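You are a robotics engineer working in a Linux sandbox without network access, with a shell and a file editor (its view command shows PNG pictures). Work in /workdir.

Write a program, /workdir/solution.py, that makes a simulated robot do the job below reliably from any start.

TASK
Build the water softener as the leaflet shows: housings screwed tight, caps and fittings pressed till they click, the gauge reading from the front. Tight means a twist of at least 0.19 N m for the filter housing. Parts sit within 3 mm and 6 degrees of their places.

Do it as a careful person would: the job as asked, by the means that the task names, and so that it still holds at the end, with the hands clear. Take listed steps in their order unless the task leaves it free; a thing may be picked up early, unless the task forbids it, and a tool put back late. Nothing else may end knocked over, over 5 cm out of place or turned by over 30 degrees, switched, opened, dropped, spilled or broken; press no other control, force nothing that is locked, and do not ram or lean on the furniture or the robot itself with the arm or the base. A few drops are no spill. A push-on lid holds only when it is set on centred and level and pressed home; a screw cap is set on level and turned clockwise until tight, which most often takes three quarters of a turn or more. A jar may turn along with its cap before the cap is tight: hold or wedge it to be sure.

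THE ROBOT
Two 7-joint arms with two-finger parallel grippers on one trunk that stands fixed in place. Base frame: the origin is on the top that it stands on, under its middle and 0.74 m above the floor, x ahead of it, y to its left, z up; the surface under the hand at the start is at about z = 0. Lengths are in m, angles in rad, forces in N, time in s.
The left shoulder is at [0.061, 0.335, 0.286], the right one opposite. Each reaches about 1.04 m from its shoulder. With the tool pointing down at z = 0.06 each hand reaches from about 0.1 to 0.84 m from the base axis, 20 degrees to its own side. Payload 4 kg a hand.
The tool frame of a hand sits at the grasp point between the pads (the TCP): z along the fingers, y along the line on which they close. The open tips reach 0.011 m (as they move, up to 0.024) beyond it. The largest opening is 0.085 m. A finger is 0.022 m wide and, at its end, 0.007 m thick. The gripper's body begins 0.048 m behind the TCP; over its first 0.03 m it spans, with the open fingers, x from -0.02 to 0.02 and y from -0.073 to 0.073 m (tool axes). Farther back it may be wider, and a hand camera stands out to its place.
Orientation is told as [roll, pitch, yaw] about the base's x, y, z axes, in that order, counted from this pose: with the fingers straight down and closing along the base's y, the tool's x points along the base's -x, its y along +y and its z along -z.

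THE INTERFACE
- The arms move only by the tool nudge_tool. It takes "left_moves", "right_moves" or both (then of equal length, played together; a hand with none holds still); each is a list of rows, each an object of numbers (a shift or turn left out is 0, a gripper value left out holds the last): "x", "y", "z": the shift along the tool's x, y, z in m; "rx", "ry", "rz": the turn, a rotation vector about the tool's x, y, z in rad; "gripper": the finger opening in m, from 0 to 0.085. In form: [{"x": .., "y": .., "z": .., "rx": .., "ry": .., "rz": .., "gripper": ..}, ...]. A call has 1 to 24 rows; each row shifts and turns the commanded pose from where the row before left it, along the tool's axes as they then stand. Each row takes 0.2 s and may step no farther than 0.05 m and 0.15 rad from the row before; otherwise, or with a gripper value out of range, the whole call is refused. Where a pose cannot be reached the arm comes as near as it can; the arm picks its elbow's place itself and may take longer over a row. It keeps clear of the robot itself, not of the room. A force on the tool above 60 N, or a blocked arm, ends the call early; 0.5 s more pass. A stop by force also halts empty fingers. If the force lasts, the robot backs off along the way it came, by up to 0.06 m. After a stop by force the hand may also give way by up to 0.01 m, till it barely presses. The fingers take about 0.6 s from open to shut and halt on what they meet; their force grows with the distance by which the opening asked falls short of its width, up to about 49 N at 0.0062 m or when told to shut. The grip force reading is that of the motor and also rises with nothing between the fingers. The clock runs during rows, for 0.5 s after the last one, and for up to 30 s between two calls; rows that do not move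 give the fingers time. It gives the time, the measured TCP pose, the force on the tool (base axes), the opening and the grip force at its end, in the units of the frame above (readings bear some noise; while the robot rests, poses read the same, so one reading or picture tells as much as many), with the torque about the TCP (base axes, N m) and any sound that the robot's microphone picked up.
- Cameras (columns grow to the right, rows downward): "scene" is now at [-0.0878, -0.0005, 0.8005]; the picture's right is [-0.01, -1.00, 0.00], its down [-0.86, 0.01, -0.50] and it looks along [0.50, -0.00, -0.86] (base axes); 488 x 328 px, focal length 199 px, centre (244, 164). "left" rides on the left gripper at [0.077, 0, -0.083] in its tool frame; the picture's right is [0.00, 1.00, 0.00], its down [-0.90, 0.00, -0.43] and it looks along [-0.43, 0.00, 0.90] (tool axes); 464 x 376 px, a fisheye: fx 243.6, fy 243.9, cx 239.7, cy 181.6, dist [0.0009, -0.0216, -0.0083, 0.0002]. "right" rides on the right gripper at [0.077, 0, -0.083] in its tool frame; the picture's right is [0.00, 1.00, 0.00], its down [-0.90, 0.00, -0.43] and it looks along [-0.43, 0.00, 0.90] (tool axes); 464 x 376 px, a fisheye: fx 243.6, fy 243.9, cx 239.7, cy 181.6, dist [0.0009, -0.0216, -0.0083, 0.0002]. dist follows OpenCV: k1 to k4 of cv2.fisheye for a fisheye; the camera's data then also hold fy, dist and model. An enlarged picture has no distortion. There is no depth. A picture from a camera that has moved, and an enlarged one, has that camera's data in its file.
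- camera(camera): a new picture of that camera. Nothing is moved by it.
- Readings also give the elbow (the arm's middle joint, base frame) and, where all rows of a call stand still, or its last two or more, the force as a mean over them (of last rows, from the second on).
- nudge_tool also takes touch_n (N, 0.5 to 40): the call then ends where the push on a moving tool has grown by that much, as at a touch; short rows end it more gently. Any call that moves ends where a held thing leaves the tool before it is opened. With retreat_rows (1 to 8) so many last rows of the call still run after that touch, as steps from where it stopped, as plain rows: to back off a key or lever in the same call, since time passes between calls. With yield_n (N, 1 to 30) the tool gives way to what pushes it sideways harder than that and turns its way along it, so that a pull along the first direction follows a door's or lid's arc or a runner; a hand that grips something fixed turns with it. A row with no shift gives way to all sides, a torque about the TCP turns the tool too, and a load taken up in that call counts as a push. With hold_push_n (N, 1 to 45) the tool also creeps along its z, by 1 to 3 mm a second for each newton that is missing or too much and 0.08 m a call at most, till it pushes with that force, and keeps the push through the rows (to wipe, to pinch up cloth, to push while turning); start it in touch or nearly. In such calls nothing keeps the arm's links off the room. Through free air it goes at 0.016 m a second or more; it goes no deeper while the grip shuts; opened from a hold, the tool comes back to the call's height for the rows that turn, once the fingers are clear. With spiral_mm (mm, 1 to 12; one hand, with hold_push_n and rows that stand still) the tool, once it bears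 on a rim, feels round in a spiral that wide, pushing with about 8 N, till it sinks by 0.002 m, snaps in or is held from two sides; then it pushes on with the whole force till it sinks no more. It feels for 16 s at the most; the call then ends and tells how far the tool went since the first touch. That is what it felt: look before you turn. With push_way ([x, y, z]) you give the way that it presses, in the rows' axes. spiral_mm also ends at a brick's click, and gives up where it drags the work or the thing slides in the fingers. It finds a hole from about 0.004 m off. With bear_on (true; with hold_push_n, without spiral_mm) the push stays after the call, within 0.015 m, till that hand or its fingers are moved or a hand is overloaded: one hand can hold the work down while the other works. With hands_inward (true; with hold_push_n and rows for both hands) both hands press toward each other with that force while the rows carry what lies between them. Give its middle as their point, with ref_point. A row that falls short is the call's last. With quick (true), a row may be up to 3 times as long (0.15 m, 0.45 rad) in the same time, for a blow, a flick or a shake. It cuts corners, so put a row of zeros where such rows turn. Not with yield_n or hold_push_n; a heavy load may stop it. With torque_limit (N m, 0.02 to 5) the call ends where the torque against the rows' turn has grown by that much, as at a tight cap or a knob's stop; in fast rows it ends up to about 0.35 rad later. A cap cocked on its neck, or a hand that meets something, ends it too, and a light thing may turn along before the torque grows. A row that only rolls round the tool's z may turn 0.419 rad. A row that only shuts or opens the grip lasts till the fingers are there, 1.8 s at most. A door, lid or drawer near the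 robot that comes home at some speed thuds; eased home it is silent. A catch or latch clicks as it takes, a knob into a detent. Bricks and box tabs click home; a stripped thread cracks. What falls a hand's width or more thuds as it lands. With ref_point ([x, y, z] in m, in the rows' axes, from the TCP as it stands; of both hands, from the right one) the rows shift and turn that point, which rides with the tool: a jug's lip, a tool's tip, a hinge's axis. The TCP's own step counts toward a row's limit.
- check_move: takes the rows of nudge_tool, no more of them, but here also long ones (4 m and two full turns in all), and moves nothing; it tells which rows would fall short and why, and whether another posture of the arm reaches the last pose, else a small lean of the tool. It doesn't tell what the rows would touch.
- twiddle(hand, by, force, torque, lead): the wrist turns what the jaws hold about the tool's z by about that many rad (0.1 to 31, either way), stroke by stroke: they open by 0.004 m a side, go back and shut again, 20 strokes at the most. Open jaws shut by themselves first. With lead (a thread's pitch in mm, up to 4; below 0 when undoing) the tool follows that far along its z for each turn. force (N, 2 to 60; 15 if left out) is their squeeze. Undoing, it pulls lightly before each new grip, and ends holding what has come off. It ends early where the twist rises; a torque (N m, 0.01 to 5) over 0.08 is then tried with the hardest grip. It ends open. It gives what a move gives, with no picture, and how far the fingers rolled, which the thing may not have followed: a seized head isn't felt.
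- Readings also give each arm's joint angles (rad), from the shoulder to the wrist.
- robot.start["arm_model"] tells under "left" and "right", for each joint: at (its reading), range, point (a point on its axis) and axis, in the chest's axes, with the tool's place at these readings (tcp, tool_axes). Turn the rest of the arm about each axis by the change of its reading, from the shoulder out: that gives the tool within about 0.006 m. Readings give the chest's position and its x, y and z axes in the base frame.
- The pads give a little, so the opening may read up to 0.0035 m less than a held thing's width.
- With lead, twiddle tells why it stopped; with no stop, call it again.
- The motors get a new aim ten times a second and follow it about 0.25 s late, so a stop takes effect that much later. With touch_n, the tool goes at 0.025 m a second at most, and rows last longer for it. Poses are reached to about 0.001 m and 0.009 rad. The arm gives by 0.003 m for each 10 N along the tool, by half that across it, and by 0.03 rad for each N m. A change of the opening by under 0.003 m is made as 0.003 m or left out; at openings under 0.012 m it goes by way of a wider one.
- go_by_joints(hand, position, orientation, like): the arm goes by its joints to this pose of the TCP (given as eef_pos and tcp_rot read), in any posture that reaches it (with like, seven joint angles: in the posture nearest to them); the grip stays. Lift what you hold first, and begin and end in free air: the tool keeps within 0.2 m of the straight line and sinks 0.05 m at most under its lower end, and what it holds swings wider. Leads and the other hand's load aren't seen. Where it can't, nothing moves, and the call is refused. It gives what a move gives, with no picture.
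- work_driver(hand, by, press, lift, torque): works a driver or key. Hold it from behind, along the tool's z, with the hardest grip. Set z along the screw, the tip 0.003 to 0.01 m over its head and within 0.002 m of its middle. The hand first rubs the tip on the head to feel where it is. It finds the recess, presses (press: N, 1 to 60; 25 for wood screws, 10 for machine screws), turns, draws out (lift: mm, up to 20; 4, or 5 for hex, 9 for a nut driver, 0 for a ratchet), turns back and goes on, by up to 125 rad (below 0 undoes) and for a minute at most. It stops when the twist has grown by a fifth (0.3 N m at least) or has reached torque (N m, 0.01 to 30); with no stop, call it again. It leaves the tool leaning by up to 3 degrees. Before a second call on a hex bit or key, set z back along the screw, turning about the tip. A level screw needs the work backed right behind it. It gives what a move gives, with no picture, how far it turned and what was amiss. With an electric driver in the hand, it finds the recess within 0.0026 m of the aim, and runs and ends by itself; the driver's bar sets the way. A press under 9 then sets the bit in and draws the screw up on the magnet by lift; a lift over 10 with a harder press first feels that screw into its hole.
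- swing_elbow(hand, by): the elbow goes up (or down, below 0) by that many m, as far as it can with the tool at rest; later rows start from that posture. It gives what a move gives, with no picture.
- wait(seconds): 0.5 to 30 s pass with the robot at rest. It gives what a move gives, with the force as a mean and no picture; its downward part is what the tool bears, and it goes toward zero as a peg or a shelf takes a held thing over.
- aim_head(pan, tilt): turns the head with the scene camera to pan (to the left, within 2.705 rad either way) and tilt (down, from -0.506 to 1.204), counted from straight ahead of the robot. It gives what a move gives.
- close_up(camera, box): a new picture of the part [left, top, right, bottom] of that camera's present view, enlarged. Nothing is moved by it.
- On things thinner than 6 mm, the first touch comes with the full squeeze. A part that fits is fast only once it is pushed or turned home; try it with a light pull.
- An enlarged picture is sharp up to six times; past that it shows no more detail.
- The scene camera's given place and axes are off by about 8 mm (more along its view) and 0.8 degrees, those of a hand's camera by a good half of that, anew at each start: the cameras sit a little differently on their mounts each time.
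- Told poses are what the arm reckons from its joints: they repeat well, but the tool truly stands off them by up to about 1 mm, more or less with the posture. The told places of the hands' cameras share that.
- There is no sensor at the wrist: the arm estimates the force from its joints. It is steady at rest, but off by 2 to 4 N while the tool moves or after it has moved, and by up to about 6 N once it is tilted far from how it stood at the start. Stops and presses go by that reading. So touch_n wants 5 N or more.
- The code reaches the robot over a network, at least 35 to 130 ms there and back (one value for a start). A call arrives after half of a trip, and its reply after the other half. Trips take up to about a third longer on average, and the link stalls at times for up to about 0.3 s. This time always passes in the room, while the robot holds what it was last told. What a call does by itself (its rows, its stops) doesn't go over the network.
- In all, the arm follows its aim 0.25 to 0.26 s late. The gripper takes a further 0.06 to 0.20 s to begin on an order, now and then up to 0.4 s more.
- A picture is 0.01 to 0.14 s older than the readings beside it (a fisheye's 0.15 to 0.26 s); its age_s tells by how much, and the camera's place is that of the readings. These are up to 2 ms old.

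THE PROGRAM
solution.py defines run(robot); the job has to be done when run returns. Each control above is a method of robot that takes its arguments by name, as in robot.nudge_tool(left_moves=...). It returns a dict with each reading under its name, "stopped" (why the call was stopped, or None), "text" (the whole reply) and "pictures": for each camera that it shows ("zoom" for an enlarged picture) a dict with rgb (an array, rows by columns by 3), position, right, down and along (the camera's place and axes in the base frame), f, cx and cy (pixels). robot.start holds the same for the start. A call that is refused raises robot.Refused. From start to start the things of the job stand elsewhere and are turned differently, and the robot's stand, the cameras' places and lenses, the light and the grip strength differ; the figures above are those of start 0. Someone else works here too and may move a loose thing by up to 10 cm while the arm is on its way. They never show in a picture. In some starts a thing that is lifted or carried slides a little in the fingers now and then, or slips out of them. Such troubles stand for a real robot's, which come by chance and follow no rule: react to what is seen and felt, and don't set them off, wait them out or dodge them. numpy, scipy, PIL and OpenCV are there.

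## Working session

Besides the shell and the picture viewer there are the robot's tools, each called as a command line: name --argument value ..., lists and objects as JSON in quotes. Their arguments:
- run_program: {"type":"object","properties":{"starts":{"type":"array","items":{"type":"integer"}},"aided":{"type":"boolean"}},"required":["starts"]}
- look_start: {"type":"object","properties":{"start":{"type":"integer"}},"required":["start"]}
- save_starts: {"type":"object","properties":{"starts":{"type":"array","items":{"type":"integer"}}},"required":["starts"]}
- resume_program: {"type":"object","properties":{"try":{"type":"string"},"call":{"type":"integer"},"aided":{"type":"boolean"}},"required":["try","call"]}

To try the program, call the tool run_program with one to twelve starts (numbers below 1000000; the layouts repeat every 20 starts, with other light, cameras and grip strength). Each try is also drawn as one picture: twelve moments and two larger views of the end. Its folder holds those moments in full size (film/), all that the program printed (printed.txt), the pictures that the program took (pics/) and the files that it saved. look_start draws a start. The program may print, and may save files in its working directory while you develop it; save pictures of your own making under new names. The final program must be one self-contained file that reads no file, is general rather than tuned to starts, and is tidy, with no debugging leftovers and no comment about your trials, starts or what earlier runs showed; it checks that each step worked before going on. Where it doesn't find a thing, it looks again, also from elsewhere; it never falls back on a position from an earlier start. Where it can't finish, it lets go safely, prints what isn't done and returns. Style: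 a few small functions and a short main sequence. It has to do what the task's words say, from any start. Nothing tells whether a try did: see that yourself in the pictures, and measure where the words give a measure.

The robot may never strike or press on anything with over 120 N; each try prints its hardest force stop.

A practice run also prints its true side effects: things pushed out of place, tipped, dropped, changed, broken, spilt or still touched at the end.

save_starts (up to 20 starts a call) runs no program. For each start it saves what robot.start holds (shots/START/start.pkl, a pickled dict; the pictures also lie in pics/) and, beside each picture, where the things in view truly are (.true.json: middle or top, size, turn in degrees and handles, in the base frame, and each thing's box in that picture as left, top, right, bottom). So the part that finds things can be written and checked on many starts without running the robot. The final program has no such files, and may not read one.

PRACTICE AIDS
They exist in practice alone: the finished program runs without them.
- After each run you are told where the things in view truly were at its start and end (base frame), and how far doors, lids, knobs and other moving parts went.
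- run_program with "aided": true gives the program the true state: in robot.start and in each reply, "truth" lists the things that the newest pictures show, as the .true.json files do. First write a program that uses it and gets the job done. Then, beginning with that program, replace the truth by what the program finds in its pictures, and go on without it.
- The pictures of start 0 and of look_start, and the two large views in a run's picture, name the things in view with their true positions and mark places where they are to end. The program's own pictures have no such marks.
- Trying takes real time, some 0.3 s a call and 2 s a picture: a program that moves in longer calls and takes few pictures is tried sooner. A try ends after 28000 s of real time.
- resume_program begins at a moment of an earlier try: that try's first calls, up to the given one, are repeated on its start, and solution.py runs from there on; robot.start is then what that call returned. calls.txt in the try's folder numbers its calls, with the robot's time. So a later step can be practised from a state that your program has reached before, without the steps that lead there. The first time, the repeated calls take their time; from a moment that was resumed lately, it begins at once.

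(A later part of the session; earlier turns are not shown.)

```bash
cd /workdir && cat src/d_see.py
```

```text
# ---------------------------------------------------------------- seeing

class View:
    """A picture and the camera that took it."""

    def __init__(self, picture, correction=np.eye(4)):
        self.picture, self.shades = picture, {}
        self.pose = correction @ frame(picture["position"], np.column_stack([picture[axis] for axis in ("right", "down", "along")]))
        self.logs = np.log(cv2.GaussianBlur(picture["rgb"].astype(np.float32), (0, 0), 0.7) + 10)

    @property
    def eye(self):
        return self.pose[:3, 3]

    def project(self, points):
        camera, local = self.picture, (points - self.eye) @ self.pose[:3, :3]
        flat = local[..., :2] / np.maximum(local[..., 2:], 1e-3)
        if camera.get("model") == "fisheye":
            off = np.linalg.norm(flat, axis=-1, keepdims=True) + 1e-9
            angle = np.arctan(off)
            flat = flat / off * angle * np.polyval([*camera["dist"][::-1], 1], angle ** 2)
        return flat * (camera["f"], camera.get("fy", camera["f"])) + (camera["cx"] - 0.5, camera["cy"] - 0.5)

    def shade(self, colour):
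        """How much each pixel is of a colour: about 1 on it and 0 on grey. Without a colour: all three channels."""
        if colour is None:
            return self.logs / 0.3
        if colour not in self.shades:
            hue = (self.logs[..., 0] - self.logs[..., 1]) + 1j * (self.logs[..., 1] - self.logs[..., 2])
            if isinstance(colour, complex):
                shade = np.maximum((hue / colour).real - 1.2 * abs((hue / colour).imag), 0)
            else:
                shade = (self.logs.mean(2) - 4.5) / colour - 2 * abs(hue)
            self.shades[colour] = shade.astype(np.float32)[..., None]
        return self.shades[colour]

    def sample(self, colour, pixels):
        """The shade at these pixels; not a number outside the picture."""
        shade, at = self.shade(colour), np.moveaxis(pixels[..., ::-1], -1, 0)
        return np.stack([map_coordinates(shade[..., i], at, order=1, cval=np.nan) for i in range(shade.shape[2])], -1)

    def drop(self, colour, pixels, way):
        """How clearly a colour ends at these pixels, going this way."""
        shades = self.sample(colour, pixels + np.multiply.outer((-1.2, -0.5, 0.5, 1.2), way))
        drop = shades[0] + shades[1] - shades[2] - shades[3]
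        return np.tanh(0.7 * np.linalg.norm(drop, axis=-1) if colour is None else drop[..., 0])

    def contrast(self, colour, lines, band):
        """For each piece of some closed lines: how clearly the colour ends there, and its length in the picture."""
        pixels = self.project(lines)
        step = np.roll(pixels, -1, 1) - np.roll(pixels, 1, 1)
        length = np.linalg.norm(step, axis=-1) + 1e-9
        normal = step[..., ::-1] * (1, -1) / length[..., None]
        normal *= np.sign(np.sum(normal * (pixels - pixels.mean(1, keepdims=True)) * length[..., None], (1, 2)))[:, None, None]
        normal *= np.maximum(band * self.picture["f"] / np.linalg.norm(lines[:, :1] - self.eye, axis=-1), 1.5)[..., None]
        clear = self.drop(colour, pixels, normal)
        if colour is None and band < 0.002:     # in clutter the picture changes as much along the line as across it
            clear -= self.drop(colour, pixels, 0.5 * normal[..., ::-1] * (1, -1))
        return np.nan_to_num(clear), length


def outline(drum, eyes):
    """The closed line round what is seen of a drum from each of these points."""
    x, y, z = (eyes - (drum.x, drum.y, 0)).T[..., None]
    facing, half = np.arctan2(y, x), np.arccos(np.minimum(drum.radius / np.hypot(x, y), 1))
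    arc, flank = np.linspace(-1, 1, 21), np.linspace(1, 0, 8)[1:-1]
    upper = np.where((z > drum.top) & (not drum.wall), facing + np.pi + arc * (np.pi - half), facing - arc * half)
    lower = np.where((z < drum.bottom) & (not drum.wall), facing + np.pi - arc * (np.pi - half), facing + arc * half)
    angles = np.hstack([upper, facing - half + 0 * flank, lower, facing + half + 0 * flank])
    up = np.r_[1 + 0 * arc, flank, 0 * arc, flank[::-1]]
    radius, height = drum.radius - drum.wall * up, drum.bottom + (drum.top - drum.bottom) * up
    return np.stack([drum.x + radius * np.cos(angles), drum.y + radius * np.sin(angles), height + 0 * angles], -1)


def showing(drum, eyes):
    """How much a drum's outline counts from each of these points."""
    slope = (eyes[:, 2:] - drum.top) / np.linalg.norm(eyes, axis=1, keepdims=True)
    return drum.weight * (np.clip(3 * drum.face * slope + (1 if drum.top > drum.bottom else -0.3), 0, 1) if drum.face else 1)


def polygon(corners, pieces):
    return np.linspace(corners, np.roll(corners, -1, 0), pieces, endpoint=False, axis=1).reshape(-1, 3)


BOSS = Drum(BASE_TOP, 0.046, 0.0245)
BASE_EDGE = [(WHITE, polygon(BASE_CORNERS, 12))]
BASE_BOSSES = [(GREY, BOSS._replace(x=x, y=y)) for x, y in POSTS]
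BASE_MARKS = BASE_BOSSES + Table().marks()
TICK = polygon([(0.0085, -0.0005, 0), (0.0118, -0.0005, 0), (0.0118, 0.0005, 0), (0.0085, 0.0005, 0)], 2)
DIAL = ([(NEEDLE, polygon([(-0.0008, -0.0016, 0.022), (0.0009, -0.0027, 0.022), (-0.0082, -0.007, 0.022)], 5))] * 2
        + [(BLACK, carry(frame((0, -0.0015, 0.022), turn("z", angle)), TICK)) for angle in np.radians(np.arange(-30, 211, 30))])


def match(views, looks, poses, band):
    """How well the pictures show something of these looks at each pose, from about 0 to 1."""
    total = 0
    for view in views:
        eyes, pieces = np.einsum("nij,ni->nj", poses[:, :3, :3], view.eye - poses[:, :3, 3]), []
        for colour, shape in looks:
            lines, weight = (outline(shape, eyes), showing(shape, eyes)) if isinstance(shape, Drum) else (shape, 1)
            clear, length = view.contrast(colour, carry(poses, lines), band)
            pieces.append((clear, length * weight))
        clear, length = np.concatenate(pieces, 2)
        total = total + np.sum(clear * length, 1) / (length.sum(1) + 8)
    return total / len(views)


def climb(views, looks, pose, moves, steps, pivot=(0, 0, 0)):
    """Betters a pose by ever smaller moves, each a shift and a turn about the pivot; gives it with its match."""
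    moves = np.array(list(product((0, -1, 1), repeat=len(moves)))) @ np.array(moves, float)
    for step in steps:
        for _ in range(8):
            centre, rotations = carry(pose, [pivot])[0], Rotation.from_rotvec(step * moves[:, 3:]).as_matrix()
            trials = frame(centre + step * moves[:, :3] - rotations @ centre, rotations) @ pose
            scores = match(views, looks, trials, max(1.5 * step, 0.0006))
            pose = trials[scores.argmax()]
            if scores.argmax() == 0:
                break
    return pose, scores.max()


def peaks(scores, points, count, apart):
    """The indices of the best scores whose points lie apart."""
    scores, found = scores.copy(), []
    while len(found) < count and len(scores) and scores.max() > 0:
        found.append(scores.argmax())
        scores[np.linalg.norm(points - points[found[-1]], axis=1) < apart] = 0
    return found


def places_in(view, spacing, height):
    """A grid of the table's places that a view shows at this height."""
    grid = np.mgrid[-0.15:1:spacing, -0.85:0.85:spacing, 0:1].reshape(3, -1).T
    return grid[np.isfinite(view.sample(WHITE, view.project(grid + (0, 0, height))))[:, 0]]


def fit_base(view, pose, steps):
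    return climb([view], BASE_MARKS + BASE_EDGE, pose, [EAST, NORTH, (0, 0, 0, 0, 0, 9)], steps)


def find_base(view):
    """The likeliest pose of the base in a wide picture, and its match."""
    places = places_in(view, 0.007, BASE_TOP)
    bosses = places[peaks(match([view], [(GREY, BOSS)], frame(places), 0.006), places, 120, 0.015)]
    poses = (frame(bosses[:, None], turn("z", np.arange(72) * np.pi / 36)) @ frame((0, -POSTS[1][1], 0))).reshape(-1, 4, 4)
    scores = match([view], BASE_EDGE, poses, 0.008) + match([view], BASE_BOSSES, poses, 0.006)
    fits = [fit_base(view, pose, (0.004, 0.002)) for pose in poses[peaks(scores, poses[:, :3, 3], 4, 0.04)]]
    return max(fits, key=lambda fit: fit[1], default=(None, 0))


def sight_marks(view, base, marks, least):
    """Those of the base's marks that a view shows this clearly, each as its place on the base and in the room."""
    for colour, drum in marks:
        pose, clear = climb([view], [(colour, drum)], base, [EAST, NORTH], 0.002 / 2 ** np.arange(5))
        mark = np.array([(drum.x, drum.y, drum.top)])
        if clear > least:
            yield colour, mark, carry(pose, mark)


def refine_base(views, marks, base, rough):
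    """The base's pose by its marks, which are sought round a rough pose, and how many of them agree with it."""
    sights = [(mark, place, view.eye[2] ** 2 / np.sum((place - view.eye) ** 2))
              for view in views for _, mark, place in sight_marks(view, rough, marks, 0.55)]

    def moved(x):
        return base @ frame((*x[:2], 0), turn("z", x[2]))

    def misses(x):
        return np.ravel([weight * (carry(moved(x), mark) - place)[0, :2] / 0.0005 for mark, place, weight in sights])

    x = least_squares(lambda x: np.r_[misses(x), x / (0.002, 0.002, 0.02)], np.zeros(3), loss="soft_l1", x_scale=0.001).x
    return moved(x), np.sum(np.hypot(*misses(x).reshape(-1, 2).T) < 2)


def calibrate(shots, base):
    """The camera's true place on the tool and the base's pose, from wide pictures of the base with their tool poses."""
    sights = []
    for picture, tool in shots:
        view = View(picture)
        rough, _ = fit_base(view, base, (0.008, 0.004, 0.002, 0.001))
        sights += [(view, view.pose, tool, mark, view.project(place), 1 if colour == BRASS else 0.5)
                   for colour, mark, place in sight_marks(view, rough, BASE_MARKS, 0.45)]

    def unpack(x):
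        return frame(x[:3], Rotation.from_rotvec(x[3:6]).as_matrix()), base @ frame((*x[6:8], 0), turn("z", x[8]))

    def misses(x):
        mount, pose = unpack(x)
        for view, told, tool, mark, pixel, weight in sights:
            view.pose = tool @ mount @ np.linalg.inv(tool) @ told
            yield weight * (view.project(carry(pose, mark)) - pixel)[0]
        yield x[:6] / np.repeat((0.02, 0.04), 3)

    result = least_squares(lambda x: np.concatenate(list(misses(x))), np.zeros(9), loss="soft_l1", f_scale=0.3, x_scale=0.001)
    return *unpack(result.x), len(sights), np.percentile(abs(result.fun), 75)


def around(place, reach, spacing):
    """A grid of level places round one."""
    side = np.arange(-(reach // spacing), reach // spacing + 1) * spacing
    return place + np.array([(x, y, 0) for x in side for y in side])


def flipped(pose, height):
    """A pose turned end for end about the point at this height on its axis."""
    return pose @ frame((0, 0, 2 * height), turn("x", np.pi))


def read_dial(views, pose):
    """The gauge's pose by the marks on its dial, and their match, raised as they are finer than an outline."""
    poses = frame(around(np.zeros(3), 0.0031, 0.001))[:, None] @ pose @ spin(np.arange(72) * np.pi / 36)
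    poses, moves = poses.reshape(-1, 4, 4), [EAST, NORTH, (0, 0, 0, *(90 * pose[:3, 2]))]
    likeliest = peaks(match(views, DIAL, poses, 0.001) + 1, poses[:, :3, 0], 4, 0.3)
    pose, clear = max((climb(views, DIAL, poses[i], moves, (0.0004, 0.0002, 0.0001)) for i in likeliest), key=lambda fit: fit[1])
    return pose, 1.4 * clear


def settle(views, kind, pose, steps):
    """Betters the pose of a thing that rests on the table, at the height that it has."""
    pitch, pixel = Thing(kind, pose).pitch, np.linalg.norm(views[-1].eye - pose[:3, 3]) / views[-1].picture["f"]
    turning = [(0, 0, 0, 0, 0, 2 / kind.height)] * int(pitch == LYING)
    fit = climb(views, kind.looks, pose, [EAST, NORTH] + turning, steps, (0, 0, kind.mark))
    return read_dial(views, fit[0]) if kind is GAUGE and pitch == 0 and pixel < 0.0005 else fit


def locate(views, thing, reach, keep=0.03):
    """The likeliest pose of a thing near its supposed one, standing, lying or upside down, and its match.
    It keeps the way that it is supposed to rest unless another matches better by so much."""
    kind, spacing = thing.kind, min(thing.kind.radius / 3, 0.004)
    place = np.r_[carry(thing.pose, [(0, 0, kind.mark)])[0, :2], thing.place[2]]
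    starts = [frame(around(np.zeros(3), reach, spacing)) @ thing.pose]
    starts += [resting(kind, around(place, reach, spacing), [0], pitch) for pitch in (0, np.pi)[:1 + (kind is GAUGE)] if pitch != thing.pitch]
    starts += [resting(kind, around(place, reach + kind.radius, 1.5 * spacing), headings, LYING) @ frame((0, 0, kind.height / 2 - kind.mark))
               for headings in HEADINGS[::2].reshape(2, 6).T]
    starts = [poses[match(views, kind.looks, poses, 1.3 * spacing).argmax()] for poses in starts]
    starts += [flipped(pose, kind.mark) for pose in starts if Thing(kind, pose).pitch == LYING and not kind.hole]
    fits = [settle(views, kind, pose, (0.002, 0.001, 0.0005)) for pose in starts]
    return fits[np.argmax([score + keep * (i == 0) for i, (_, score) in enumerate(fits)])]


def right_way_round(views, kind, pose):
    """The pose of a thing with like ends, flipped if its hole says so on the ends that face the cameras."""
    hole, poses, votes = Drum(0, 0, kind.hole, face=-1), [pose, flipped(pose, kind.height / 2)], [0, 0]
    for view, i in product(views, (0, 1)):
        if kind.hole and showing(hole, carry(np.linalg.inv(poses[i]), [view.eye])) > 0.4:
            votes[i] += climb([view], [(None, hole)], poses[i], [EAST, NORTH], (0.0005, 0.00025))[1] - 0.38
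    return poses[np.argmax(votes)]


def examine(views, thing, reach, trust=1, keep=0.03, doubt=0.01):
    """The exact pose of a thing in enlarged pictures, or None. A thing that is expected there is taken on more trust.
    Several pictures also tell on what it stands, if they show it beyond doubt."""
    kind, (pose, _) = thing.kind, locate(views, thing, reach, keep)
    found = Thing(kind, pose)
    ray, height = np.mean([view.eye for view in views], 0) - found.middle, found.place[2]
    floors = [height] + [floor for floor in FLOORS if len(views) > 1 and 0.001 < abs(floor - height) < 0.01]
    fits = [settle(views, kind, frame(ray / ray[2] * (floor - height)) @ pose, 0.001 / 2 ** np.arange(4)) for floor in floors]
    pose, _ = fits[np.argmax([score + doubt * (i == 0) for i, (_, score) in enumerate(fits)])]
    clear = settle(views[-1:], kind, pose, (0.0005,))[1]
    return right_way_round(views, kind, pose) if clear * (trust if found.pitch == thing.pitch else 1) > kind.sure else None


def detect(view, kind, table, look):
    """The things of a kind that a wide picture may show by one of its looks, and the table doesn't list, with their matches."""
    (colour, drum), spacing = look, min(kind.radius / 2, 0.005)
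    places = places_in(view, spacing, drum.top)
    places = places[(cdist(places, table.places()).min(1) < 0.55) & (np.linalg.norm(places - view.eye, axis=1) < 1.6 * view.eye[2])]
    places[:, 2] = np.where(table.off_base(places) < 0, BASE_TOP, FLOORS[1])
    if colour is not None:
        toward = (view.eye - places) * (1, 1, 0)
        fronts = places + (0, 0, (drum.top + drum.bottom) / 2) + 0.7 * drum.radius * toward / np.linalg.norm(toward, axis=1)[:, None]
        shown = cv2.dilate(view.shade(colour), np.ones((9, 9)) if drum.wall else None)
        places = places[map_coordinates(shown, view.project(fronts).T[::-1], order=0) > 0.4]
    places = places[table.distance(places + (0, 0, 0.004)) > 0.002]
    scores = np.concatenate([match([view], [look], frame(some), 1.2 * spacing) for some in np.array_split(places, 8)])
    fits = [locate([view], Thing(kind, frame(places[i])), spacing) for i in peaks(scores - 0.15, places, 8, 1.7 * kind.radius)]
    return [(Thing(kind, pose), clear) for pose, clear in fits]
```

```bash
cd /workdir && cat src/e_find.py src/f_work.py
```

```text
# ---------------------------------------------------------------- finding things

def span(kind):
    """The width of an enlarged picture of a thing."""
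    return 0.04 + np.hypot(kind.height, 2 * kind.radius)


def scene_tiles(robot):
    """The middle of the scene camera's view in six enlarged pictures."""
    boxes = [[left, top, left + 122, top + 122] for left in (76, 183, 290) for top in (55, 160)]
    return [robot.close_up(camera="scene", box=box)["pictures"]["zoom"] for box in boxes]


def spot_base(robot, arms):
    """The base's rough pose by the scene camera, which looks again with the hands raised and the head turned."""
    pose, clear = find_base(View(robot.start["pictures"]["scene"]))
    for pan in (0, 0.5, -0.5):
        if clear > 0.62:
            break
        for arm in arms:
            arm.slide(frame((-0.04, 0.1 * arm.shoulder[1], 0.03)) @ arm.aim)
        robot.aim_head(pan=pan, tilt=1.0)
        pose, clear = max((pose, clear), find_base(View(robot.camera(camera="scene")["pictures"]["scene"])), key=lambda fit: fit[1])
    if clear < 0.45:
        raise Trouble("the base is not to be seen")
    return pose


def tour(arms, arm, table, height):
    """Wide views of the base from two places in two headings, with the tool's poses."""
    poses = frame(raised(table.base, height)[:3, 3], turn("z", HEADINGS) @ DOWN)[:, None] @ frame([(0, -0.055, 0), (0, 0.055, 0)])
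    cost, joints = rate(arm, table, poses.reshape(-1, 4, 4), arm.width, 0)
    cost = np.minimum(cost, 100).reshape(-1, 2).sum(1)
    way = abs(joints[::2] - arm.joints).max(1)[:, None] + abs(joints[::2, None] - joints[::2]).max(2)
    total = cost[:, None] + cost + way + 8 * np.maximum(np.cos(HEADINGS[:, None] - HEADINGS), -0.8)
    first, second = np.unravel_index(total.argmin(), total.shape)
    poses = [*poses[first], *poses[second]]
    for i in range(4):
        go(arms, arm, table, *poses[i:])
        yield arm.look(), arm.pose


def calibrate_arm(arms, arm, table):
    """Finds how the hand's camera sits on the tool; gives the base's pose as this arm sees it."""
    for _ in range(3):
        shots = list(tour(arms, arm, table, 0.18))
        rough, clear = max((find_base(view) for view, _ in shots[::-3]), key=lambda fit: fit[1])
        if clear > 0.4:
            mount, base, sights, miss = calibrate([(view.picture, tool) for view, tool in shots], rough)
            table.base = base
            if sights >= 16 and miss < 0.6:
                arm.mount = mount
                return base
    raise Trouble("the hand's camera does not show the base clearly")


def outlook(arms, table, point, slant=0, unlike=None, side=(0, 0, 0)):
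    """Brings a hand's camera to where it sees a point: with at least this slant, not from the given place, and
    as far as it can from the given side."""
    options = []
    for rank, arm in enumerate(arms):
        shifts = frame([(x, y, -0.26) for x in (0, 0.1) for y in (-0.2, -0.1, 0, 0.1, 0.2)])
        poses = np.vstack([arm.aim[None], *(frame(point * (1, 1, 0), turn("z", HEADINGS[::2]) @ DOWN)[:, None] @ shifts)])
        cost, joints = rate(arm, table, poses, arm.width, 0)
        cost += 1 + rank + abs(joints - arm.joints).max(1) + 40 * np.maximum(0.13 - poses[:, 0, 3], 0)
        cost[0] = 0
        eyes = carry(poses, [CAMERA])[:, 0]
        x, y, z = np.einsum("nij,ni->jn", poses[:, :3, :3], point - eyes)
        cost[(x < -0.6 * z) | (x > 0.15 * z) | (abs(y) > 0.62 * z) | (z > 0.45)] = np.inf
        hidden = table.distance(np.linspace(point, eyes, 30)[3:]).min(0) < 0.012
        cost += 8 * hidden + 8 * (np.hypot(x, y) < slant * z) - 15 * ((eyes - point) @ side) / z
        if unlike is not None:
            cost[np.linalg.norm(eyes - unlike, axis=1) < 0.1] = np.inf
        options.append((cost.min(), cost.argmin(), arm, poses[cost.argmin()]))
    cost, index, arm, pose = min(options, key=lambda option: option[0])
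    if np.isinf(cost):
        raise OutOfReach("no camera gets near enough")
    if index:
        go(arms, arm, table, pose)
    return arm


def confirm(arms, table, hint, seen_from):
    """Looks closely, from another place, at what seemed to be a thing; tells whether it is one.
    At first only the nipples are taken to lie. Whatever has toppled since is also looked at from both its ends."""
    kind = hint.kind
    mark, width = carry(hint.pose, [(0, 0, kind.mark)])[0], span(kind) + 0.03 + 1.5 * abs(kind.height / 2 - kind.mark)
    hint.pose = examine([outlook(arms, table, mark, 0.3 * (kind is HOUSING), seen_from).look(mark, width)], hint, 0.02)
    if hint.pose is None or not table.admits(hint):
        return False
    if hint.pitch == 0 or not table.spots:
        return hint.pitch == 0 or kind in (INLET, OUTLET)
    axis = hint.pose[:3, 2 if hint.pitch == LYING else 0]
    views = [outlook(arms, table, hint.middle, 0.4, side=side).look(hint.middle, span(kind)) for side in (-axis, axis)]
    hint.pose = examine(views, hint, 0.008, 1.15, keep=0)
    return hint.pose is not None and table.admits(hint)


def follow_hints(arms, table, views, kinds, near, blanks):
    """Tries what some wide views show of the missing things, the likeliest first, but no blank more than twice."""
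    for kind in [kind for kind in kinds if kind in table.missing()]:
        looks = [kind.looks[0], kind.looks[-1]][:1 + (kind is GAUGE and bool(table.spots))]       # its dial may be hidden
        hints = [(clear - 0.6 * max(cdist([hint.place], table.places()).min() - 0.1, 0), hint, view.eye)
                 for view, look in product(views, looks) for hint, clear in detect(view, kind, table, look)]
        hints.sort(key=lambda entry: 0.5 * np.linalg.norm(entry[1].place - near) * bool(table.spots) - entry[0])
        for worth, hint, eye in hints[:8]:
            place = hint.place
            tried = sum(other is kind and np.linalg.norm(blank - place) < 0.03 for other, blank in blanks)
            if worth > 0.7 * kind.sure and tried < 2 and kind in table.missing() and table.admits(hint):
                blanks.append((kind, place))
                with suppress(OutOfReach):
                    if confirm(arms, table, hint, eye):
                        table.things.append(hint)


def overviews(arms, table, near):
    """Wide views from ever more places, beginning near one."""
    eye, grid = None, np.mgrid[0:0.9:0.17, -0.68:0.7:0.17, 0:1].reshape(3, -1).T
    grid = grid[cdist(grid, table.places()).min(1) < 0.2]
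    for count, point in enumerate([near, near, *grid[np.argsort(np.linalg.norm(grid - near, axis=1))]]):
        if count == 2:
            scene = View(arms[0].robot.camera(camera="scene")["pictures"]["scene"])
            shift = table.base[:3, 3] - fit_base(scene, table.base, (0.016, 0.008, 0.004, 0.002))[0][:3, 3]
            yield [View(tile, frame(shift)) for tile in scene_tiles(arms[0].robot)]
        with suppress(OutOfReach):
            view = outlook(arms, table, point + (0, 0, 0.02), 0.3, eye).look()
            eye = view.eye
            yield [view]


def search(arms, table, kinds, near):
    """Looks for the missing things of these kinds until all are found or no view is left."""
    places, blanks = overviews(arms, table, near), []
    while set(kinds) & set(table.missing()) and (views := next(places, None)):
        follow_hints(arms, table, views, kinds, near, blanks)


def survey(robot, arms, table):
    """Finds the base, calibrates the hands' cameras on it and finds the parts."""
    table.base = rough = spot_base(robot, arms)
    tiles = scene_tiles(robot)
    table.glimpses = [hint.place for tile, kind in product(tiles, (RING, HOUSING))
                      for hint, clear in detect(View(tile), kind, table, kind.looks[0]) if clear > 0.65 and hint.pitch == 0]
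    for arm in arms:
        withdraw(arm, table)
    arms.sort(key=lambda arm: np.linalg.norm(arm.aim[:2, 3] - rough[:2, 3]))
    first, second = (calibrate_arm(arms, arm, table) for arm in tuple(arms))
    if gap(first, second)[0] < 0.004:
        table.base = frame((first[:3, 3] + second[:3, 3]) / 2, Rotation.from_matrix([first[:3, :3], second[:3, :3]]).mean().as_matrix())
    kinds = RING, INLET, HOUSING, CAP, RESIN, OUTLET, CARBON, SEDIMENT, GAUGE, KNOB     # the plainest to see come first
    follow_hints(arms, table, [View(tile, frame(table.base[:3, 3] - rough[:3, 3])) for tile in tiles], kinds, rough[:3, 3], [])
    table.glimpses = []
    search(arms, table, kinds, table.places().mean(0))
    table.spots = [(thing.place, thing.kind.radius) for thing in table.things if thing.pitch == 0]


def check_base(arms, arm, table):
    """Corrects the base's pose from where the hand is; if that shows too little, the hand goes round to find it."""
    view = arm.look()
    pose, marks = refine_base([view], table.marks(), table.base, fit_base(view, table.base, (0.004, 0.002, 0.001))[0])
    if marks < 1 + (abs(carry(pose, BASE_CORNERS) - carry(table.base, BASE_CORNERS)).max() > 0.0016):
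        views = [view for view, _ in tour(arms, arm, table, 0.28)]
        poses = (frame(around(np.zeros(3), 0.12, 0.008))[:, None] @ table.base @ spin(np.arange(-6, 7) * 0.08)).reshape(-1, 4, 4)
        start = poses[match(views[::2], BASE_EDGE, poses, 0.008).argmax()]
        rough, _ = climb(views, table.marks() + BASE_BOSSES + BASE_EDGE, start, [EAST, NORTH, (0, 0, 0, 0, 0, 9)], (0.004, 0.002, 0.001))
        pose, marks = refine_base(views, table.marks(), rough, rough)
        if marks < 3:
            raise Trouble("the base is not to be seen")
    table.move_base(pose)
# ---------------------------------------------------------------- handling

def approach(arms, table, thing, plan):
    """Lowers the open fingers round a thing, which is looked at from two heights on the way."""
    arm, kind, views = plan.arm, thing.kind, []
    go(arms, arm, table, raised(thing.pose @ plan.grasp, HOVER), raised(plan.goal @ plan.grasp, HOVER))
    arm.grip(opening(plan.width))
    for height in (0.025, 0):
        views.append(arm.look(thing.middle, span(kind)))
        before, pose = thing.pose, examine(views, thing, 0.012, 1.3, 0.08, 0.12 if table.on_spot(thing) else 0.01)
        if pose is None:
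            table.things.remove(thing)
            raise Trouble("it is no longer where it was")
        thing.pose = pose
        if gap(before, pose)[1] > 0.3 or np.isinf(rate(arm, table, pose @ plan.grasp[None], opening(plan.width), 0, thing, 0.005)[0][0]):
            raise Trouble("it needs another grasp")
        arm.slide(raised(pose @ plan.grasp, height), 0.005, rest=1, touch_n=8)
        if gap(arm.pose, raised(pose @ plan.grasp, height))[0] > 0.003:
            arm.shun(arm.pose, "the hand did not get round it")


def pick(arms, table, thing, plan):
    """Takes a thing and lifts it."""
    arm, kind = plan.arm, thing.kind
    approach(arms, table, thing, plan)
    arm.grip(plan.width - kind.squeeze)
    if not arm.holds(plan.width):
        arm.shun(arm.pose, "the fingers did not close on it")
    hold = np.linalg.inv(arm.pose) @ thing.pose
    centre = carry(hold, [(0, 0, kind.height / 2)])[0]
    arm.held = thing, frame((0, -centre[1], 0)) @ hold
    if thing.pitch == LYING:
        arm.held = thing, arm.held[1] @ squared(arm.held[1], kind)
    arm.rise(0.03)


def squared(hold, kind):
    """The turn about its middle by which the jaws set a lying thing square to them."""
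    axis = hold[:3, 2]
    square = axis * ((0, 1, 0) if abs(axis[1]) > 0.7 else (1, 0, 1))
    rotation = hold[:3, :3].T @ Rotation.align_vectors([square], [axis])[0].as_matrix() @ hold[:3, :3]
    return frame((0, 0, kind.height / 2), rotation) @ frame((0, 0, -kind.height / 2))


def aim_load(arm, plan):
    """The tool's pose that puts the held thing on its goal, after a look whether it has slid down or turned."""
    thing, hold = arm.held
    if not arm.holds(plan.width):
        raise Trouble("it slipped out of the fingers")
    view = arm.look(Thing(thing.kind, arm.pose @ hold).middle, span(thing.kind) - 0.02)
    sunk = frame(np.outer(np.arange(-3, 40), (0, 0, -0.001))) @ arm.pose @ hold
    scores = match([view], thing.kind.looks, sunk, 0.0012)
    if scores.max() > scores[:6].max() + 0.17:
        hold = np.linalg.inv(arm.pose) @ sunk[scores.argmax()]
    if thing.kind is GAUGE:
        pose, clear = read_dial([view], arm.pose @ hold)
        hold = hold @ spin(turned(arm.pose @ hold, pose) * (clear > GAUGE.sure))
    arm.held = thing, hold
    return plan.goal @ np.linalg.inv(hold)


def turned(a, b):
    """The angle about its own axis by which one pose is turned against another."""
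    return Rotation.from_matrix(a[:3, :3].T @ b[:3, :3]).as_rotvec()[2]


def release(arm):
    thing, hold = arm.held
    thing.pose, arm.held = arm.pose @ hold, None
    arm.grip(opening(arm.width))


def set_down(arm, table, plan):
    """Sets the held thing on a free spot."""
    thing = arm.held[0]
    travel(arm, table, raised(plan.goal @ np.linalg.inv(arm.held[1]), 0.03))
    arm.lower(raised(aim_load(arm, plan), -0.006))
    release(arm)
    thing.pose = plan.goal
    arm.rise(0.05)


def insert(arms, table, plan):
    """Lowers the held thing on to its seat, feeling for the way if it lands on a rim."""
    arm, thing = plan.arm, plan.arm.held[0]
    kind, seat = thing.kind, np.linalg.inv(table.base) @ plan.goal
    above = raised(seat @ np.linalg.inv(arm.held[1]), kind.entry + 0.03)
    travel(arm, table, table.base @ above)
    check_base(arms, arm, table)
    if gap(arm.pose, table.base @ above)[0] > 0.012:
        travel(arm, table, table.base @ above)
    plan.goal = table.base @ seat
    tool = aim_load(arm, plan)
    arm.slide(raised(tool, max(arm.pose[2, 3] - tool[2, 3], kind.entry + 0.012)), 0.01, rest=1)
    limit = tool[2, 3] + {"rest": 0.007, "click": 0.005, "screw": 0.04}[kind.joint]
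    for spirals_left in (2, 1, 0):
        if not arm.clicked and not arm.lower(raised(arm.aim, tool[2, 3] - 0.012 - arm.aim[2, 3])):
            raise Trouble("there was nothing under it")
        if arm.pose[2, 3] < limit or arm.clicked:
            return
        if spirals_left:
            arm.push(12 if kind.joint == "click" else 5, spiral_mm=4)
            arm.push(2)
    raise Trouble("it did not go on to its seat")


def reach_over(arms, table, thing, height, width):
    """Brings a hand, pointing down and opened this wide, over a seated thing; gives the pose in which its fingertips
    are at this height over the thing's foot."""
    poses = frame(thing.pose[:3, 3] + (0, 0, height + fingertip(width)), turn("z", HEADINGS) @ DOWN)
    options = []
    for rank, arm in enumerate(arms):
        ways = np.vstack([frame(poses[:1, :3, 3], turn("z", turned(poses[0], arm.aim) * -1) @ DOWN), poses])
        cost, joints = rate(arm, table, ways, width, 0.03, thing)
        cost += 5 * rank + abs(joints - arm.joints).max(1)
        options.append((cost.min(), arm, ways[cost.argmin()]))
    cost, arm, pose = min(options, key=lambda option: option[0])
    if np.isinf(cost):
        raise Trouble("no hand gets at it")
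    go(arms, arm, table, raised(pose, thing.kind.height - height + 0.02))
    arm.grip(width)
    return arm, pose


def touch_top(arms, table, thing):
    """Sets the shut fingers on a thing; gives the arm and how far the thing stands above its seat."""
    arm, pose = reach_over(arms, table, thing, thing.kind.height, 0)
    if not arm.lower(raised(pose, -0.008)):
        table.things.remove(thing)
        raise Trouble("it is not on its seat")
    return arm, arm.pose[2, 3] - pose[2, 3]


def place(arms, table, plan):
    """Puts the held thing on its seat, presses it if it is to click, and lifts the fingers clear of it."""
    arm, thing = plan.arm, plan.arm.held[0]
    insert(arms, table, plan)
    if thing.kind.joint == "click":
        arm.press((12, 22, 30, 36))
    release(arm)
    thing.pose, thing.seated = plan.goal, True
    arm.rise(thing.kind.height - thing.kind.low + 0.02)


def press_home(arms, table, thing):
    """Presses on a thing with the shut fingers unless it has clicked."""
    for presses_left in (2, 1, 0):
        if any(arm.clicked for arm in arms):
            return
        if presses_left:
            arm, _ = touch_top(arms, table, thing)
            arm.press((12, 22, 30, 38, 45, 45), rock=0.003)
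            arm.rise(0.02)
    thing.seated = False
    raise Trouble("it did not click")


def twist(arms, table, housing, turns):
    """Screws a housing by at most so many turns, or undoes it; tells whether the full torque was reached."""
    arm, pose = reach_over(arms, table, housing, HOUSING.low + 0.006, opening(2 * HOUSING.radius))
    arm.lower(pose)
    way = int(np.sign(turns))
    for _ in range(abs(turns)):
        stop = arm.keep(arm.robot.twiddle(hand=arm.side, by=6.3 * way, force=30, torque=0.45, lead=3 * way))["stopped"]
        if stop:
            break
    arm.grip(opening(2 * HOUSING.radius))
    arm.aim = arm.pose
    arm.rise(0.04)
    return "torque asked" in str(stop)


def screw_home(arms, table, housing):
    """Screws a housing tight and feels whether it is all the way down; if not, it is undone again."""
    tight = twist(arms, table, housing, 3)
    arm, proud = touch_top(arms, table, housing)
    arm.rise(0.02)
    if not tight or proud > 0.003:
        twist(arms, table, housing, -3)
        housing.seated = False
        raise Trouble("it did not screw tight")


def shows_seated(arm, thing, trust):
    """Whether a hand's camera shows a thing standing on its seat."""
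    pose, clear = settle([arm.look(thing.middle, span(thing.kind))], thing.kind, thing.pose, (0.002, 0.001, 0.0005))
    return clear * trust > thing.kind.sure and gap(pose, thing.pose)[0] < 0.007


def check_resting(arms, table, thing):
    """Makes sure by the camera, if need be from other places, that a loose thing stands on its seat."""
    arm = arms[0]
    for _ in range(3):
        if shows_seated(arm, thing, 1.4):
            return
        arm = outlook(arms, table, thing.middle, 0.3, arm.lens.eye)
    table.things.remove(thing)
    raise Trouble("it is not on its seat")


def true_up_gauge(arms, table, gauge):
    """Turns the seated gauge until it reads from the front."""
    arm = arms[0]
    arm.rise(0.02)
    for _ in range(5):
        pose, clear = read_dial([arm.look(gauge.middle, span(GAUGE))], gauge.pose)
        error = turned(pose, table.base)
        if clear > GAUGE.sure and abs(error) < 0.04:
            return
        arm, grasp = reach_over(arms, table, gauge, GAUGE.low, opening(2 * GAUGE.radius))
        if clear > GAUGE.sure:
            arm.lower(grasp)
            arm.grip(0)
            arm.slide(frame(grasp[:3, 3], turn("z", error + 0.02 * np.sign(error)) @ grasp[:3, :3]), rest=2)
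            arm.grip(opening(2 * GAUGE.radius))
            arm.rise(0.04)
    raise Trouble("it does not read from the front")


# ---------------------------------------------------------------- the job

def free_spots(table, thing):
    """The spots on which there is room for a thing."""
    spots = np.reshape([spot for spot, radius in table.spots if radius > thing.kind.radius - 0.006], (-1, 3))
    return spots[table.distance(spots, thing) > thing.kind.radius + 0.006]


def next_move(arms, table, thing, seat, moves=4):
    """The first of at most so many moves that take a thing to its seat, by way of resting on spots.
    A thing that has left its spot may stand askew, so it is stood on one first."""
    kind, spots = thing.kind, free_spots(table, thing)
    seats = table.base @ frame(seat) @ spin([0] if kind is GAUGE else HEADINGS)
    direct = plan_move(arms, table, thing, seats, kind.entry + 0.03) if thing.pitch == 0 else None
    if direct:
        direct.final = True
        if table.on_spot(thing):
            return direct

    def completed(first, moves_left):
        here, thing.pose = thing.pose, first.goal
        onward, thing.pose = next_move(arms, table, thing, seat, moves_left), here
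        return onward and replace(first, cost=first.cost + onward.cost)

    plans = []
    for stage in range(int(thing.pitch > LYING), min(moves - 1, 2 + int(thing.pitch > 0))):       # standing, lying, upside down
        poses = resting(kind, spots, HEADINGS[::2 + 2 * (stage == 1)], stage * LYING).reshape(-1, 1 if stage == 1 else 12, 4, 4)
        firsts = [plan_move(arms, table, thing, goals, 0.03) for goals in poses if table.admits(Thing(kind, goals[0]), thing, 1.1)]
        wholes = (completed(first, stage + 1) for first in sorted(filter(None, firsts)))
        plans += islice(filter(None, wholes), 6 if moves == 4 else 2)
        if direct or (plans and (stage or min(plans).cost < SHUN)):
            break
    return min(plans, default=direct)


def put_aside(arms, table):
    """Puts the held thing down, as it hangs, on the free spot that is easiest to reach."""
    arm, (thing, hold) = arms[0], arms[0].held
    arm.rise(thing.kind.entry + 0.02)
    places = np.vstack([free_spots(table, thing), thing.place])
    goals = resting(thing.kind, places, HEADINGS, Thing(thing.kind, arm.pose @ hold).pitch)
    cost, joints = rate(arm, table, goals @ np.linalg.inv(hold), opening(arm.width), 0.03, thing)
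    goal = goals[np.argmin(cost + abs(joints - arm.joints).max(1))]
    go(arms, arm, table, raised(goal @ np.linalg.inv(hold), 0.03))
    arm.lower(raised(arm.aim, -0.045))
    release(arm)
    thing.pose = goal


def recover(arms, table):
    """After a mishap: puts down what is still held, or strikes off what is lost, and lifts the hand."""
    arm = arms[0]
    arm.aim = arm.pose
    if arm.held and (arm.holds(2 * arm.held[0].kind.radius) or arm.holds(arm.held[0].kind.height)):
        put_aside(arms, table)
    elif arm.held:
        table.things.remove(arm.held[0])
        arm.held = None
    if arm.width < 0.08:
        arm.grip(arm.width + 0.012)
    arm.rise(0.06 * (arm.pose[2, 3] < 0.22))


def find_part(arms, table, kind, seat, near):
    """The part for a step. A missing one is sought, first on its seat, on to which it may have fallen."""
    if kind in table.missing():
        thing = Thing(kind, table.base @ frame(seat), True)
        if shows_seated(outlook(arms, table, thing.middle, 0.3), thing, 1):
            table.things.append(thing)
            return thing
        search(arms, table, [kind], near)
    loose = [thing for thing in table.things if thing.kind is kind and not thing.seated]
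    return min(loose, key=lambda thing: np.linalg.norm(thing.place - table.base[:3, 3]), default=None)


def bring(arms, table, thing, seat):
    """Takes a thing to its seat in one move or several."""
    for _ in range(5):
        plan = next_move(arms, table, thing, seat)
        if not plan:
            break
        pick(arms, table, thing, plan)
        if plan.final:
            return place(arms, table, plan)
        set_down(plan.arm, table, plan)
    raise Trouble("no hand gets at it")


def fit_part(arms, table, kind, seat):
    """Does one step of the leaflet, trying afresh after each mishap."""
    near, searches_left = table.base[:3, 3], 2
    arms[0].shunned, arms[1].shunned = [], []
    for attempt in range(12):
        try:
            if attempt:
                recover(arms, table)
            thing = find_part(arms, table, kind, seat, near)
            if thing is None:
                searches_left -= 1
                raise Trouble("it is not to be seen")
            arms[0].clicked = arms[1].clicked = False
            if not thing.seated:
                bring(arms, table, thing, seat)
            {"rest": check_resting, "click": press_home, "screw": screw_home}[kind.joint](arms, table, thing)
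            return thing
        except Trouble as trouble:
            print(f"{kind.name}: {trouble}")
            near = arms[0].pose[:3, 3] * (1, 1, 0)
            if not searches_left:
                break
    raise Trouble(f"the {kind.name} could not be fitted")


def run(robot):
    arms, table, done = [Arm(robot, "left"), Arm(robot, "right")], Table(), 0
    arms[0].other, arms[1].other = arms[::-1]
    try:
        survey(robot, arms, table)
        for kind, seat in STEPS:
            thing = fit_part(arms, table, kind, seat)
            if kind is GAUGE:
                true_up_gauge(arms, table, thing)
            done += 1
        print("The water softener is built.")
    except Trouble as trouble:
        print(f"Stopped, as {trouble}. Not done: {', '.join(kind.name for kind, _ in STEPS[done:])}.")
        with suppress(Trouble):
            recover(arms, table)
    arms[0].rise(max(0.24 - arms[0].pose[2, 3], 0))
```

```bash
cd /workdir && cat src/z_dev.py; cat tmp/rp.py tmp/t_base.py tmp/t_see.py tmp/res.sh tmp/ctx.sh; ls runs/ | tail -15
```

```text
# ---- development logger
import pickle, time, sys
LOG=[]; TRACE=open('trace.txt','w'); TRUTH=[]
def note(*a):
    print(*a,file=TRACE); TRACE.flush()
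def things_of(r):
    t=r.get('truth'); return [] if t is None else t if isinstance(t,list) else t['things']
np.set_printoptions(precision=4,suppress=True,linewidth=200)
class Spy:
    def __init__(s,robot): s.r=robot; s.start=robot.start; s.Refused=robot.Refused; s.n=0; s.last=robot.start
    def __getattr__(s,name):
        def call(**kw):
            side=kw.get('hand') or ('left' if 'left_moves' in kw else 'right' if 'right_moves' in kw else None)
            f=sys._getframe(1); who=[]
            while f and f.f_code.co_name!='run' and len(who)<4:
                if f.f_code.co_name not in('nudge','<genexpr>','<listcomp>','wrapped','fit_part'): who.append(f.f_code.co_name)
                f=f.f_back
            args={k:(len(v) if 'moves' in k else np.round(v,3).tolist() if not isinstance(v,str) else v) for k,v in kw.items() if k not in('hand','push_way')}
            head='<'.join(who)
            try: r=getattr(s.r,name)(**kw)
            except s.r.Refused as e: note('  REFUSED',head,side,args,e); raise
            s.n+=1
            if 'time' in r: s.last=r
            if name in('camera','close_up'):
                TRUTH[:]=things_of(r); pic=r['pictures'][kw['camera'] if name=='camera' else 'zoom']
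                LOG.append(dict(n=s.n,who=head,cam=kw['camera'],box=kw.get('box'),pic={k:v for k,v in pic.items() if k!='rgb'},mounts={a.side:a.mount for a in ARMS},truth=things_of(r),
                                read={k:v for k,v in s.last.items() if k not in('pictures','text','truth','arm_model')}))
                note(s.n,'  picture',len(LOG)-1,head,kw['camera'],kw.get('box',''))
            elif side:
                if name=='go_by_joints': args={'off':np.round(abs(np.array(kw['like'])-r[side+'_joint angles']).max(),2).tolist()}
                extra={k:str(v)[:110] for k,v in r.items() if not k.startswith(('left_','right_','left joints','right joints','chest','head','time','truth','pictures','text','stopped','stops so far'))}
                note(s.n,r['time'],side[0].upper(),head,{k:v for k,v in args.items() if 'moves' not in k} or '',r[side+'_eef_pos'],r[side+'_tcp_rot'],'F',r[side+'_ft_force'],'w',r[side+'_gripper_width'],r[side+'_grip_force'],
                     ('STOP '+r['stopped'].replace('the force on the tool changed by as much as was asked','touch').split(';')[0]) if r['stopped'] else '',extra or '')
            elif r.get('heard'): note(s.n,name,'heard',r['heard'])
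            return r
        return call
def versus(kind,pose):
    m=Thing(kind,pose).middle; ts=[t for t in TRUTH if t['name']==kind.name]; tilt=np.degrees(np.arccos(np.clip(pose[2,2],-1,1)))
    out=f'{m} tilt {tilt:.0f}'
    if ts:
        t=min(ts,key=lambda t:np.linalg.norm(m-t['centre'])); e=(m-t['centre'])*1000
        out+=f" | err {e[0]:.1f} {e[1]:.1f} {e[2]:.1f} true tilt {t['tilt']}"+(f" yaw err {(np.degrees(np.arctan2(pose[1,0],pose[0,0]))-t['yaw']+180)%360-180:.1f}" if kind is GAUGE else '')
    return out
def base_versus(p):
    t=[t for l in LOG for t in l['truth'] if 'base' in t['name']]
    return f"{p[:2,3]} {np.degrees(np.arctan2(p[1,0],p[0,0])):.1f}"+(f" | true {t[-1]['centre'][:2]} {t[-1]['yaw']}" if t else '')
LAST={}; ARMS=[]
_init=Arm.__init__
Arm.__init__=lambda s,*a:(ARMS.append(s),_init(s,*a))[1]
def watch(name,tell):
    f=globals()[name]
    def wrapped(*a,**k):
        r=f(*a,**k); LAST[name]=r; tell(r,*a,**k); return r
    globals()[name]=wrapped
def state(): 
    if LOG: LOG[-1].setdefault('mounts',{a.side:a.mount for a in LAST.get('arms',[])})
watch('settle',lambda *a:None); watch('locate',lambda *a:None); watch('read_dial',lambda r,v,p:sys._getframe(2).f_code.co_name!='settle' and note('    dial',f'{r[1]:.2f}',versus(GAUGE,r[0])))
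watch('examine',lambda r,v,t,reach,*a,**k:(LOG[-1].setdefault('examine',(t.kind.name,t.pose,[x.pose for x in v],reach)),note('    examine',t.kind.name,len(v),f"{LAST['settle'][1]:.2f}",'NONE' if r is None else '',versus(t.kind,LAST['locate'][0] if r is None else r))))
_aim=aim_load
def aim_load(arm,plan):
    h=arm.held[1]; r=_aim(arm,plan); k=arm.held[0].kind; LOG[-1]['hold']=(k.name,h,arm.pose,arm.pose@arm.mount@arm.camera)
    note('    hold',k.name,f'sunk {gap(h,arm.held[1])[0]*1000:.0f}',versus(k,arm.pose@arm.held[1])); return r
watch('refine_base',lambda r,v,m,b,rough:note('    refine',len(v),'marks',r[1],f'off {gap(r[0],b)[0]*1000:.1f} mm {np.degrees(gap(r[0],b)[1]):.1f}',base_versus(r[0])))
watch('calibrate',lambda r,*a:note('    calibrate',r[2],f'{r[3]:.2f}',base_versus(r[1])))
watch('find_base',lambda r,*a:note('    find_base',f'{r[1]:.2f}',base_versus(r[0])))
watch('fit_base',lambda r,v,p,steps:len(steps)==3 and LOG[-1].setdefault('base',(p,v.pose)))
def lean(p): return round(float(np.arccos(np.clip(-p[2,2],-1,1))),2)
def planned(r,arms,tb,th,seat,moves=4):
    if moves<4: return
    LOG[-1].setdefault('plans',[]).append(dict(n=arms[0].robot.n,base=tb.base,spots=list(tb.spots),things=[(t.kind.name,t.pose,t.seated) for t in tb.things],thing=tb.things.index(th),seat=seat,shunned=[],arms=[(a.side,a.joints,a.aim,a.width) for a in arms]))
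    note('== plan',th.kind.name,*((r.arm.side,'final' if r.final else 'aside',f'cost {r.cost:.1f} width {r.width} lean',lean(th.pose@r.grasp),lean(r.goal@r.grasp),r.goal[:3,3]) if r else ('NONE',)),f'cpu {time.process_time():.0f}')
watch('next_move',planned)
watch('touch_top',lambda r,*a:note('    proud',round(r[1]*1000,1)))
watch('shows_seated',lambda r,a,t,tr:note('    seated',r,f"{LAST['settle'][1]:.2f}",versus(t.kind,LAST['settle'][0])))
_print=print
def print(*a,**k):
    if 'file' in k or not str(a[0]).split(':')[0] in [x.name for x,_ in STEPS]: _print(*a,**k)
    if 'file' not in k: _print('PRINT',*a,file=TRACE)
_run=run
def run(robot):
    t0=time.time()
    try: _run(Spy(robot))
    finally:
        pickle.dump(LOG,open('log.pkl','wb')); note('real',time.time()-t0,'cpu',time.process_time())
from t_base import *
import types
KINDS={k.name:k for k,_ in STEPS}
def plans(run):
    L=pickle.load(open(f'/workdir/runs/{run}/log.pkl','rb'))
    return [(i,p['n'],p) for i,l in enumerate(L) for p in l.get('plans',[])]
def state(run,n):
    "the last plan made at or before call n"
    p=[x for x in plans(run) if x[1]<=n][-1][2]
    st=int(run.split('start')[1])%20
    r=types.SimpleNamespace(start=pickle.load(open(f'/workdir/shots/{st}/start.pkl','rb')))
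    arms=[]
    for side,j,aim,w in p['arms']:
        a=Arm(r,side); a.joints,a.aim,a.pose,a.width=j,aim,aim,w; arms.append(a)
    arms[0].other,arms[1].other=arms[::-1]
    tb=Table(); tb.base=p['base']; tb.spots=p['spots']; tb.things=[Thing(KINDS[k],pose,s) for k,pose,s in p['things']]
    return arms,tb,tb.things[p['thing']],p['seat']
def tool(p,rpy): return frame(p,Rotation.from_euler('xyz',rpy).as_matrix()@DOWN)
from data import *
from mock import build
import time
M=build('a_head','b_arm','c_plan','d_see','e_find','f_work'); globals().update({k:v for k,v in M.__dict__.items() if not k.startswith('__')})
def true_base(tr):
    t=[t for t in tr if 'base' in t['name']][0]; return frame([*t['centre'][:2],0],turn('z',np.radians(t['yaw'])))
def tool(l): return frame(l['read'][l['cam']+'_eef_pos'],Rotation.from_euler('xyz',l['read'][l['cam']+'_tcp_rot']).as_matrix()@DOWN)
def g(a,b): d,t=gap(a,b); return f'{d*1000:.1f}mm/{np.degrees(t):.1f}'
if __name__=='__main__':
    from mock import truth_of
    import vis0
    pics=[(i,pickle.load(open(f'/workdir/shots/{i}/start.pkl','rb'))['pictures']['scene'],true_base(truth_of(i))) for i in range(20)]
    pics+=[(r,vis0.load(f'/workdir/runs/{r}/pics/000_scene.png'),true_base(sum([l['truth'] for l in log(r)[:6]],[]))) for r in runs('018_*')]
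    for i,p,T in pics:
        t0=time.time(); v=View(p); G=guess_base(v); R=[fit_base([v],x,(0.004,0.002)) for x in G]
        print(i,[f'{g(x,T)}:{s:.2f}' for x,s in R],round(time.time()-t0,1))
# t_see.py RUN i j k ... : sheet of logged pictures
from t_base import *
L=log(sys.argv[1],True); ims=[]
for i in sys.argv[2:]:
    im=load(L[int(i)])['rgb'].copy(); im=cv2.resize(im,(int(im.shape[1]*376/im.shape[0]),376),interpolation=cv2.INTER_AREA); im=np.pad(im,((0,0),(0,max(464-im.shape[1],0)),(0,0)))[:,:464].copy()
    cv2.putText(im,i,(5,25),0,0.9,(255,0,0),2); ims.append(im)
sheet(ims,3,1)
#!/bin/sh
# res.sh run : results and troubles per start
for d in /workdir/runs/$1_*; do echo "${d##*/}: $(grep -E '^(PRINT|RESULT|real)' $d/trace.txt | sed -e 's/^PRINT //' -e 's/sealing //;s/ cartridge//;s/cartridge //;s/filter //;s/ nipple//;s/blending //;s/pressure //' -e 's/it is no longer where it was/gone/;s/it needs another grasp/regrasp/;s/the fingers did not close on it/noclose/;s/the hand did not get round it/blocked/;s/it slipped out of the fingers/SLIP/;s/The water softener is built./BUILT/;s/^RESULT \(.*\)/[\1]/;s/\.[0-9]*//g' | uniq -c | sed 's/^ *1 //;s/^ *//' | tr '\n' ';')"; done
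#!/bin/sh
# ctx.sh run pattern before after
grep -v picture /workdir/runs/$1/trace.txt | grep -n -E -m ${5:-9} -B $3 -A $4 "$2" | sed -e 's/stopped in row [0-9]* ([a-z]* hand): //' -e "s/{'touch_n': 8} //" -e "s/{'off': [0-9.]*} //" -e 's/, /,/g' -e 's/  */ /g' | cut -c1-210
028_start56
028_start59
029_start52
030_start52
031_start41
031_start43
031_start46
031_start48
031_start51
031_start52
031_start53
031_start54
031_start55
031_start57
031_start58
```

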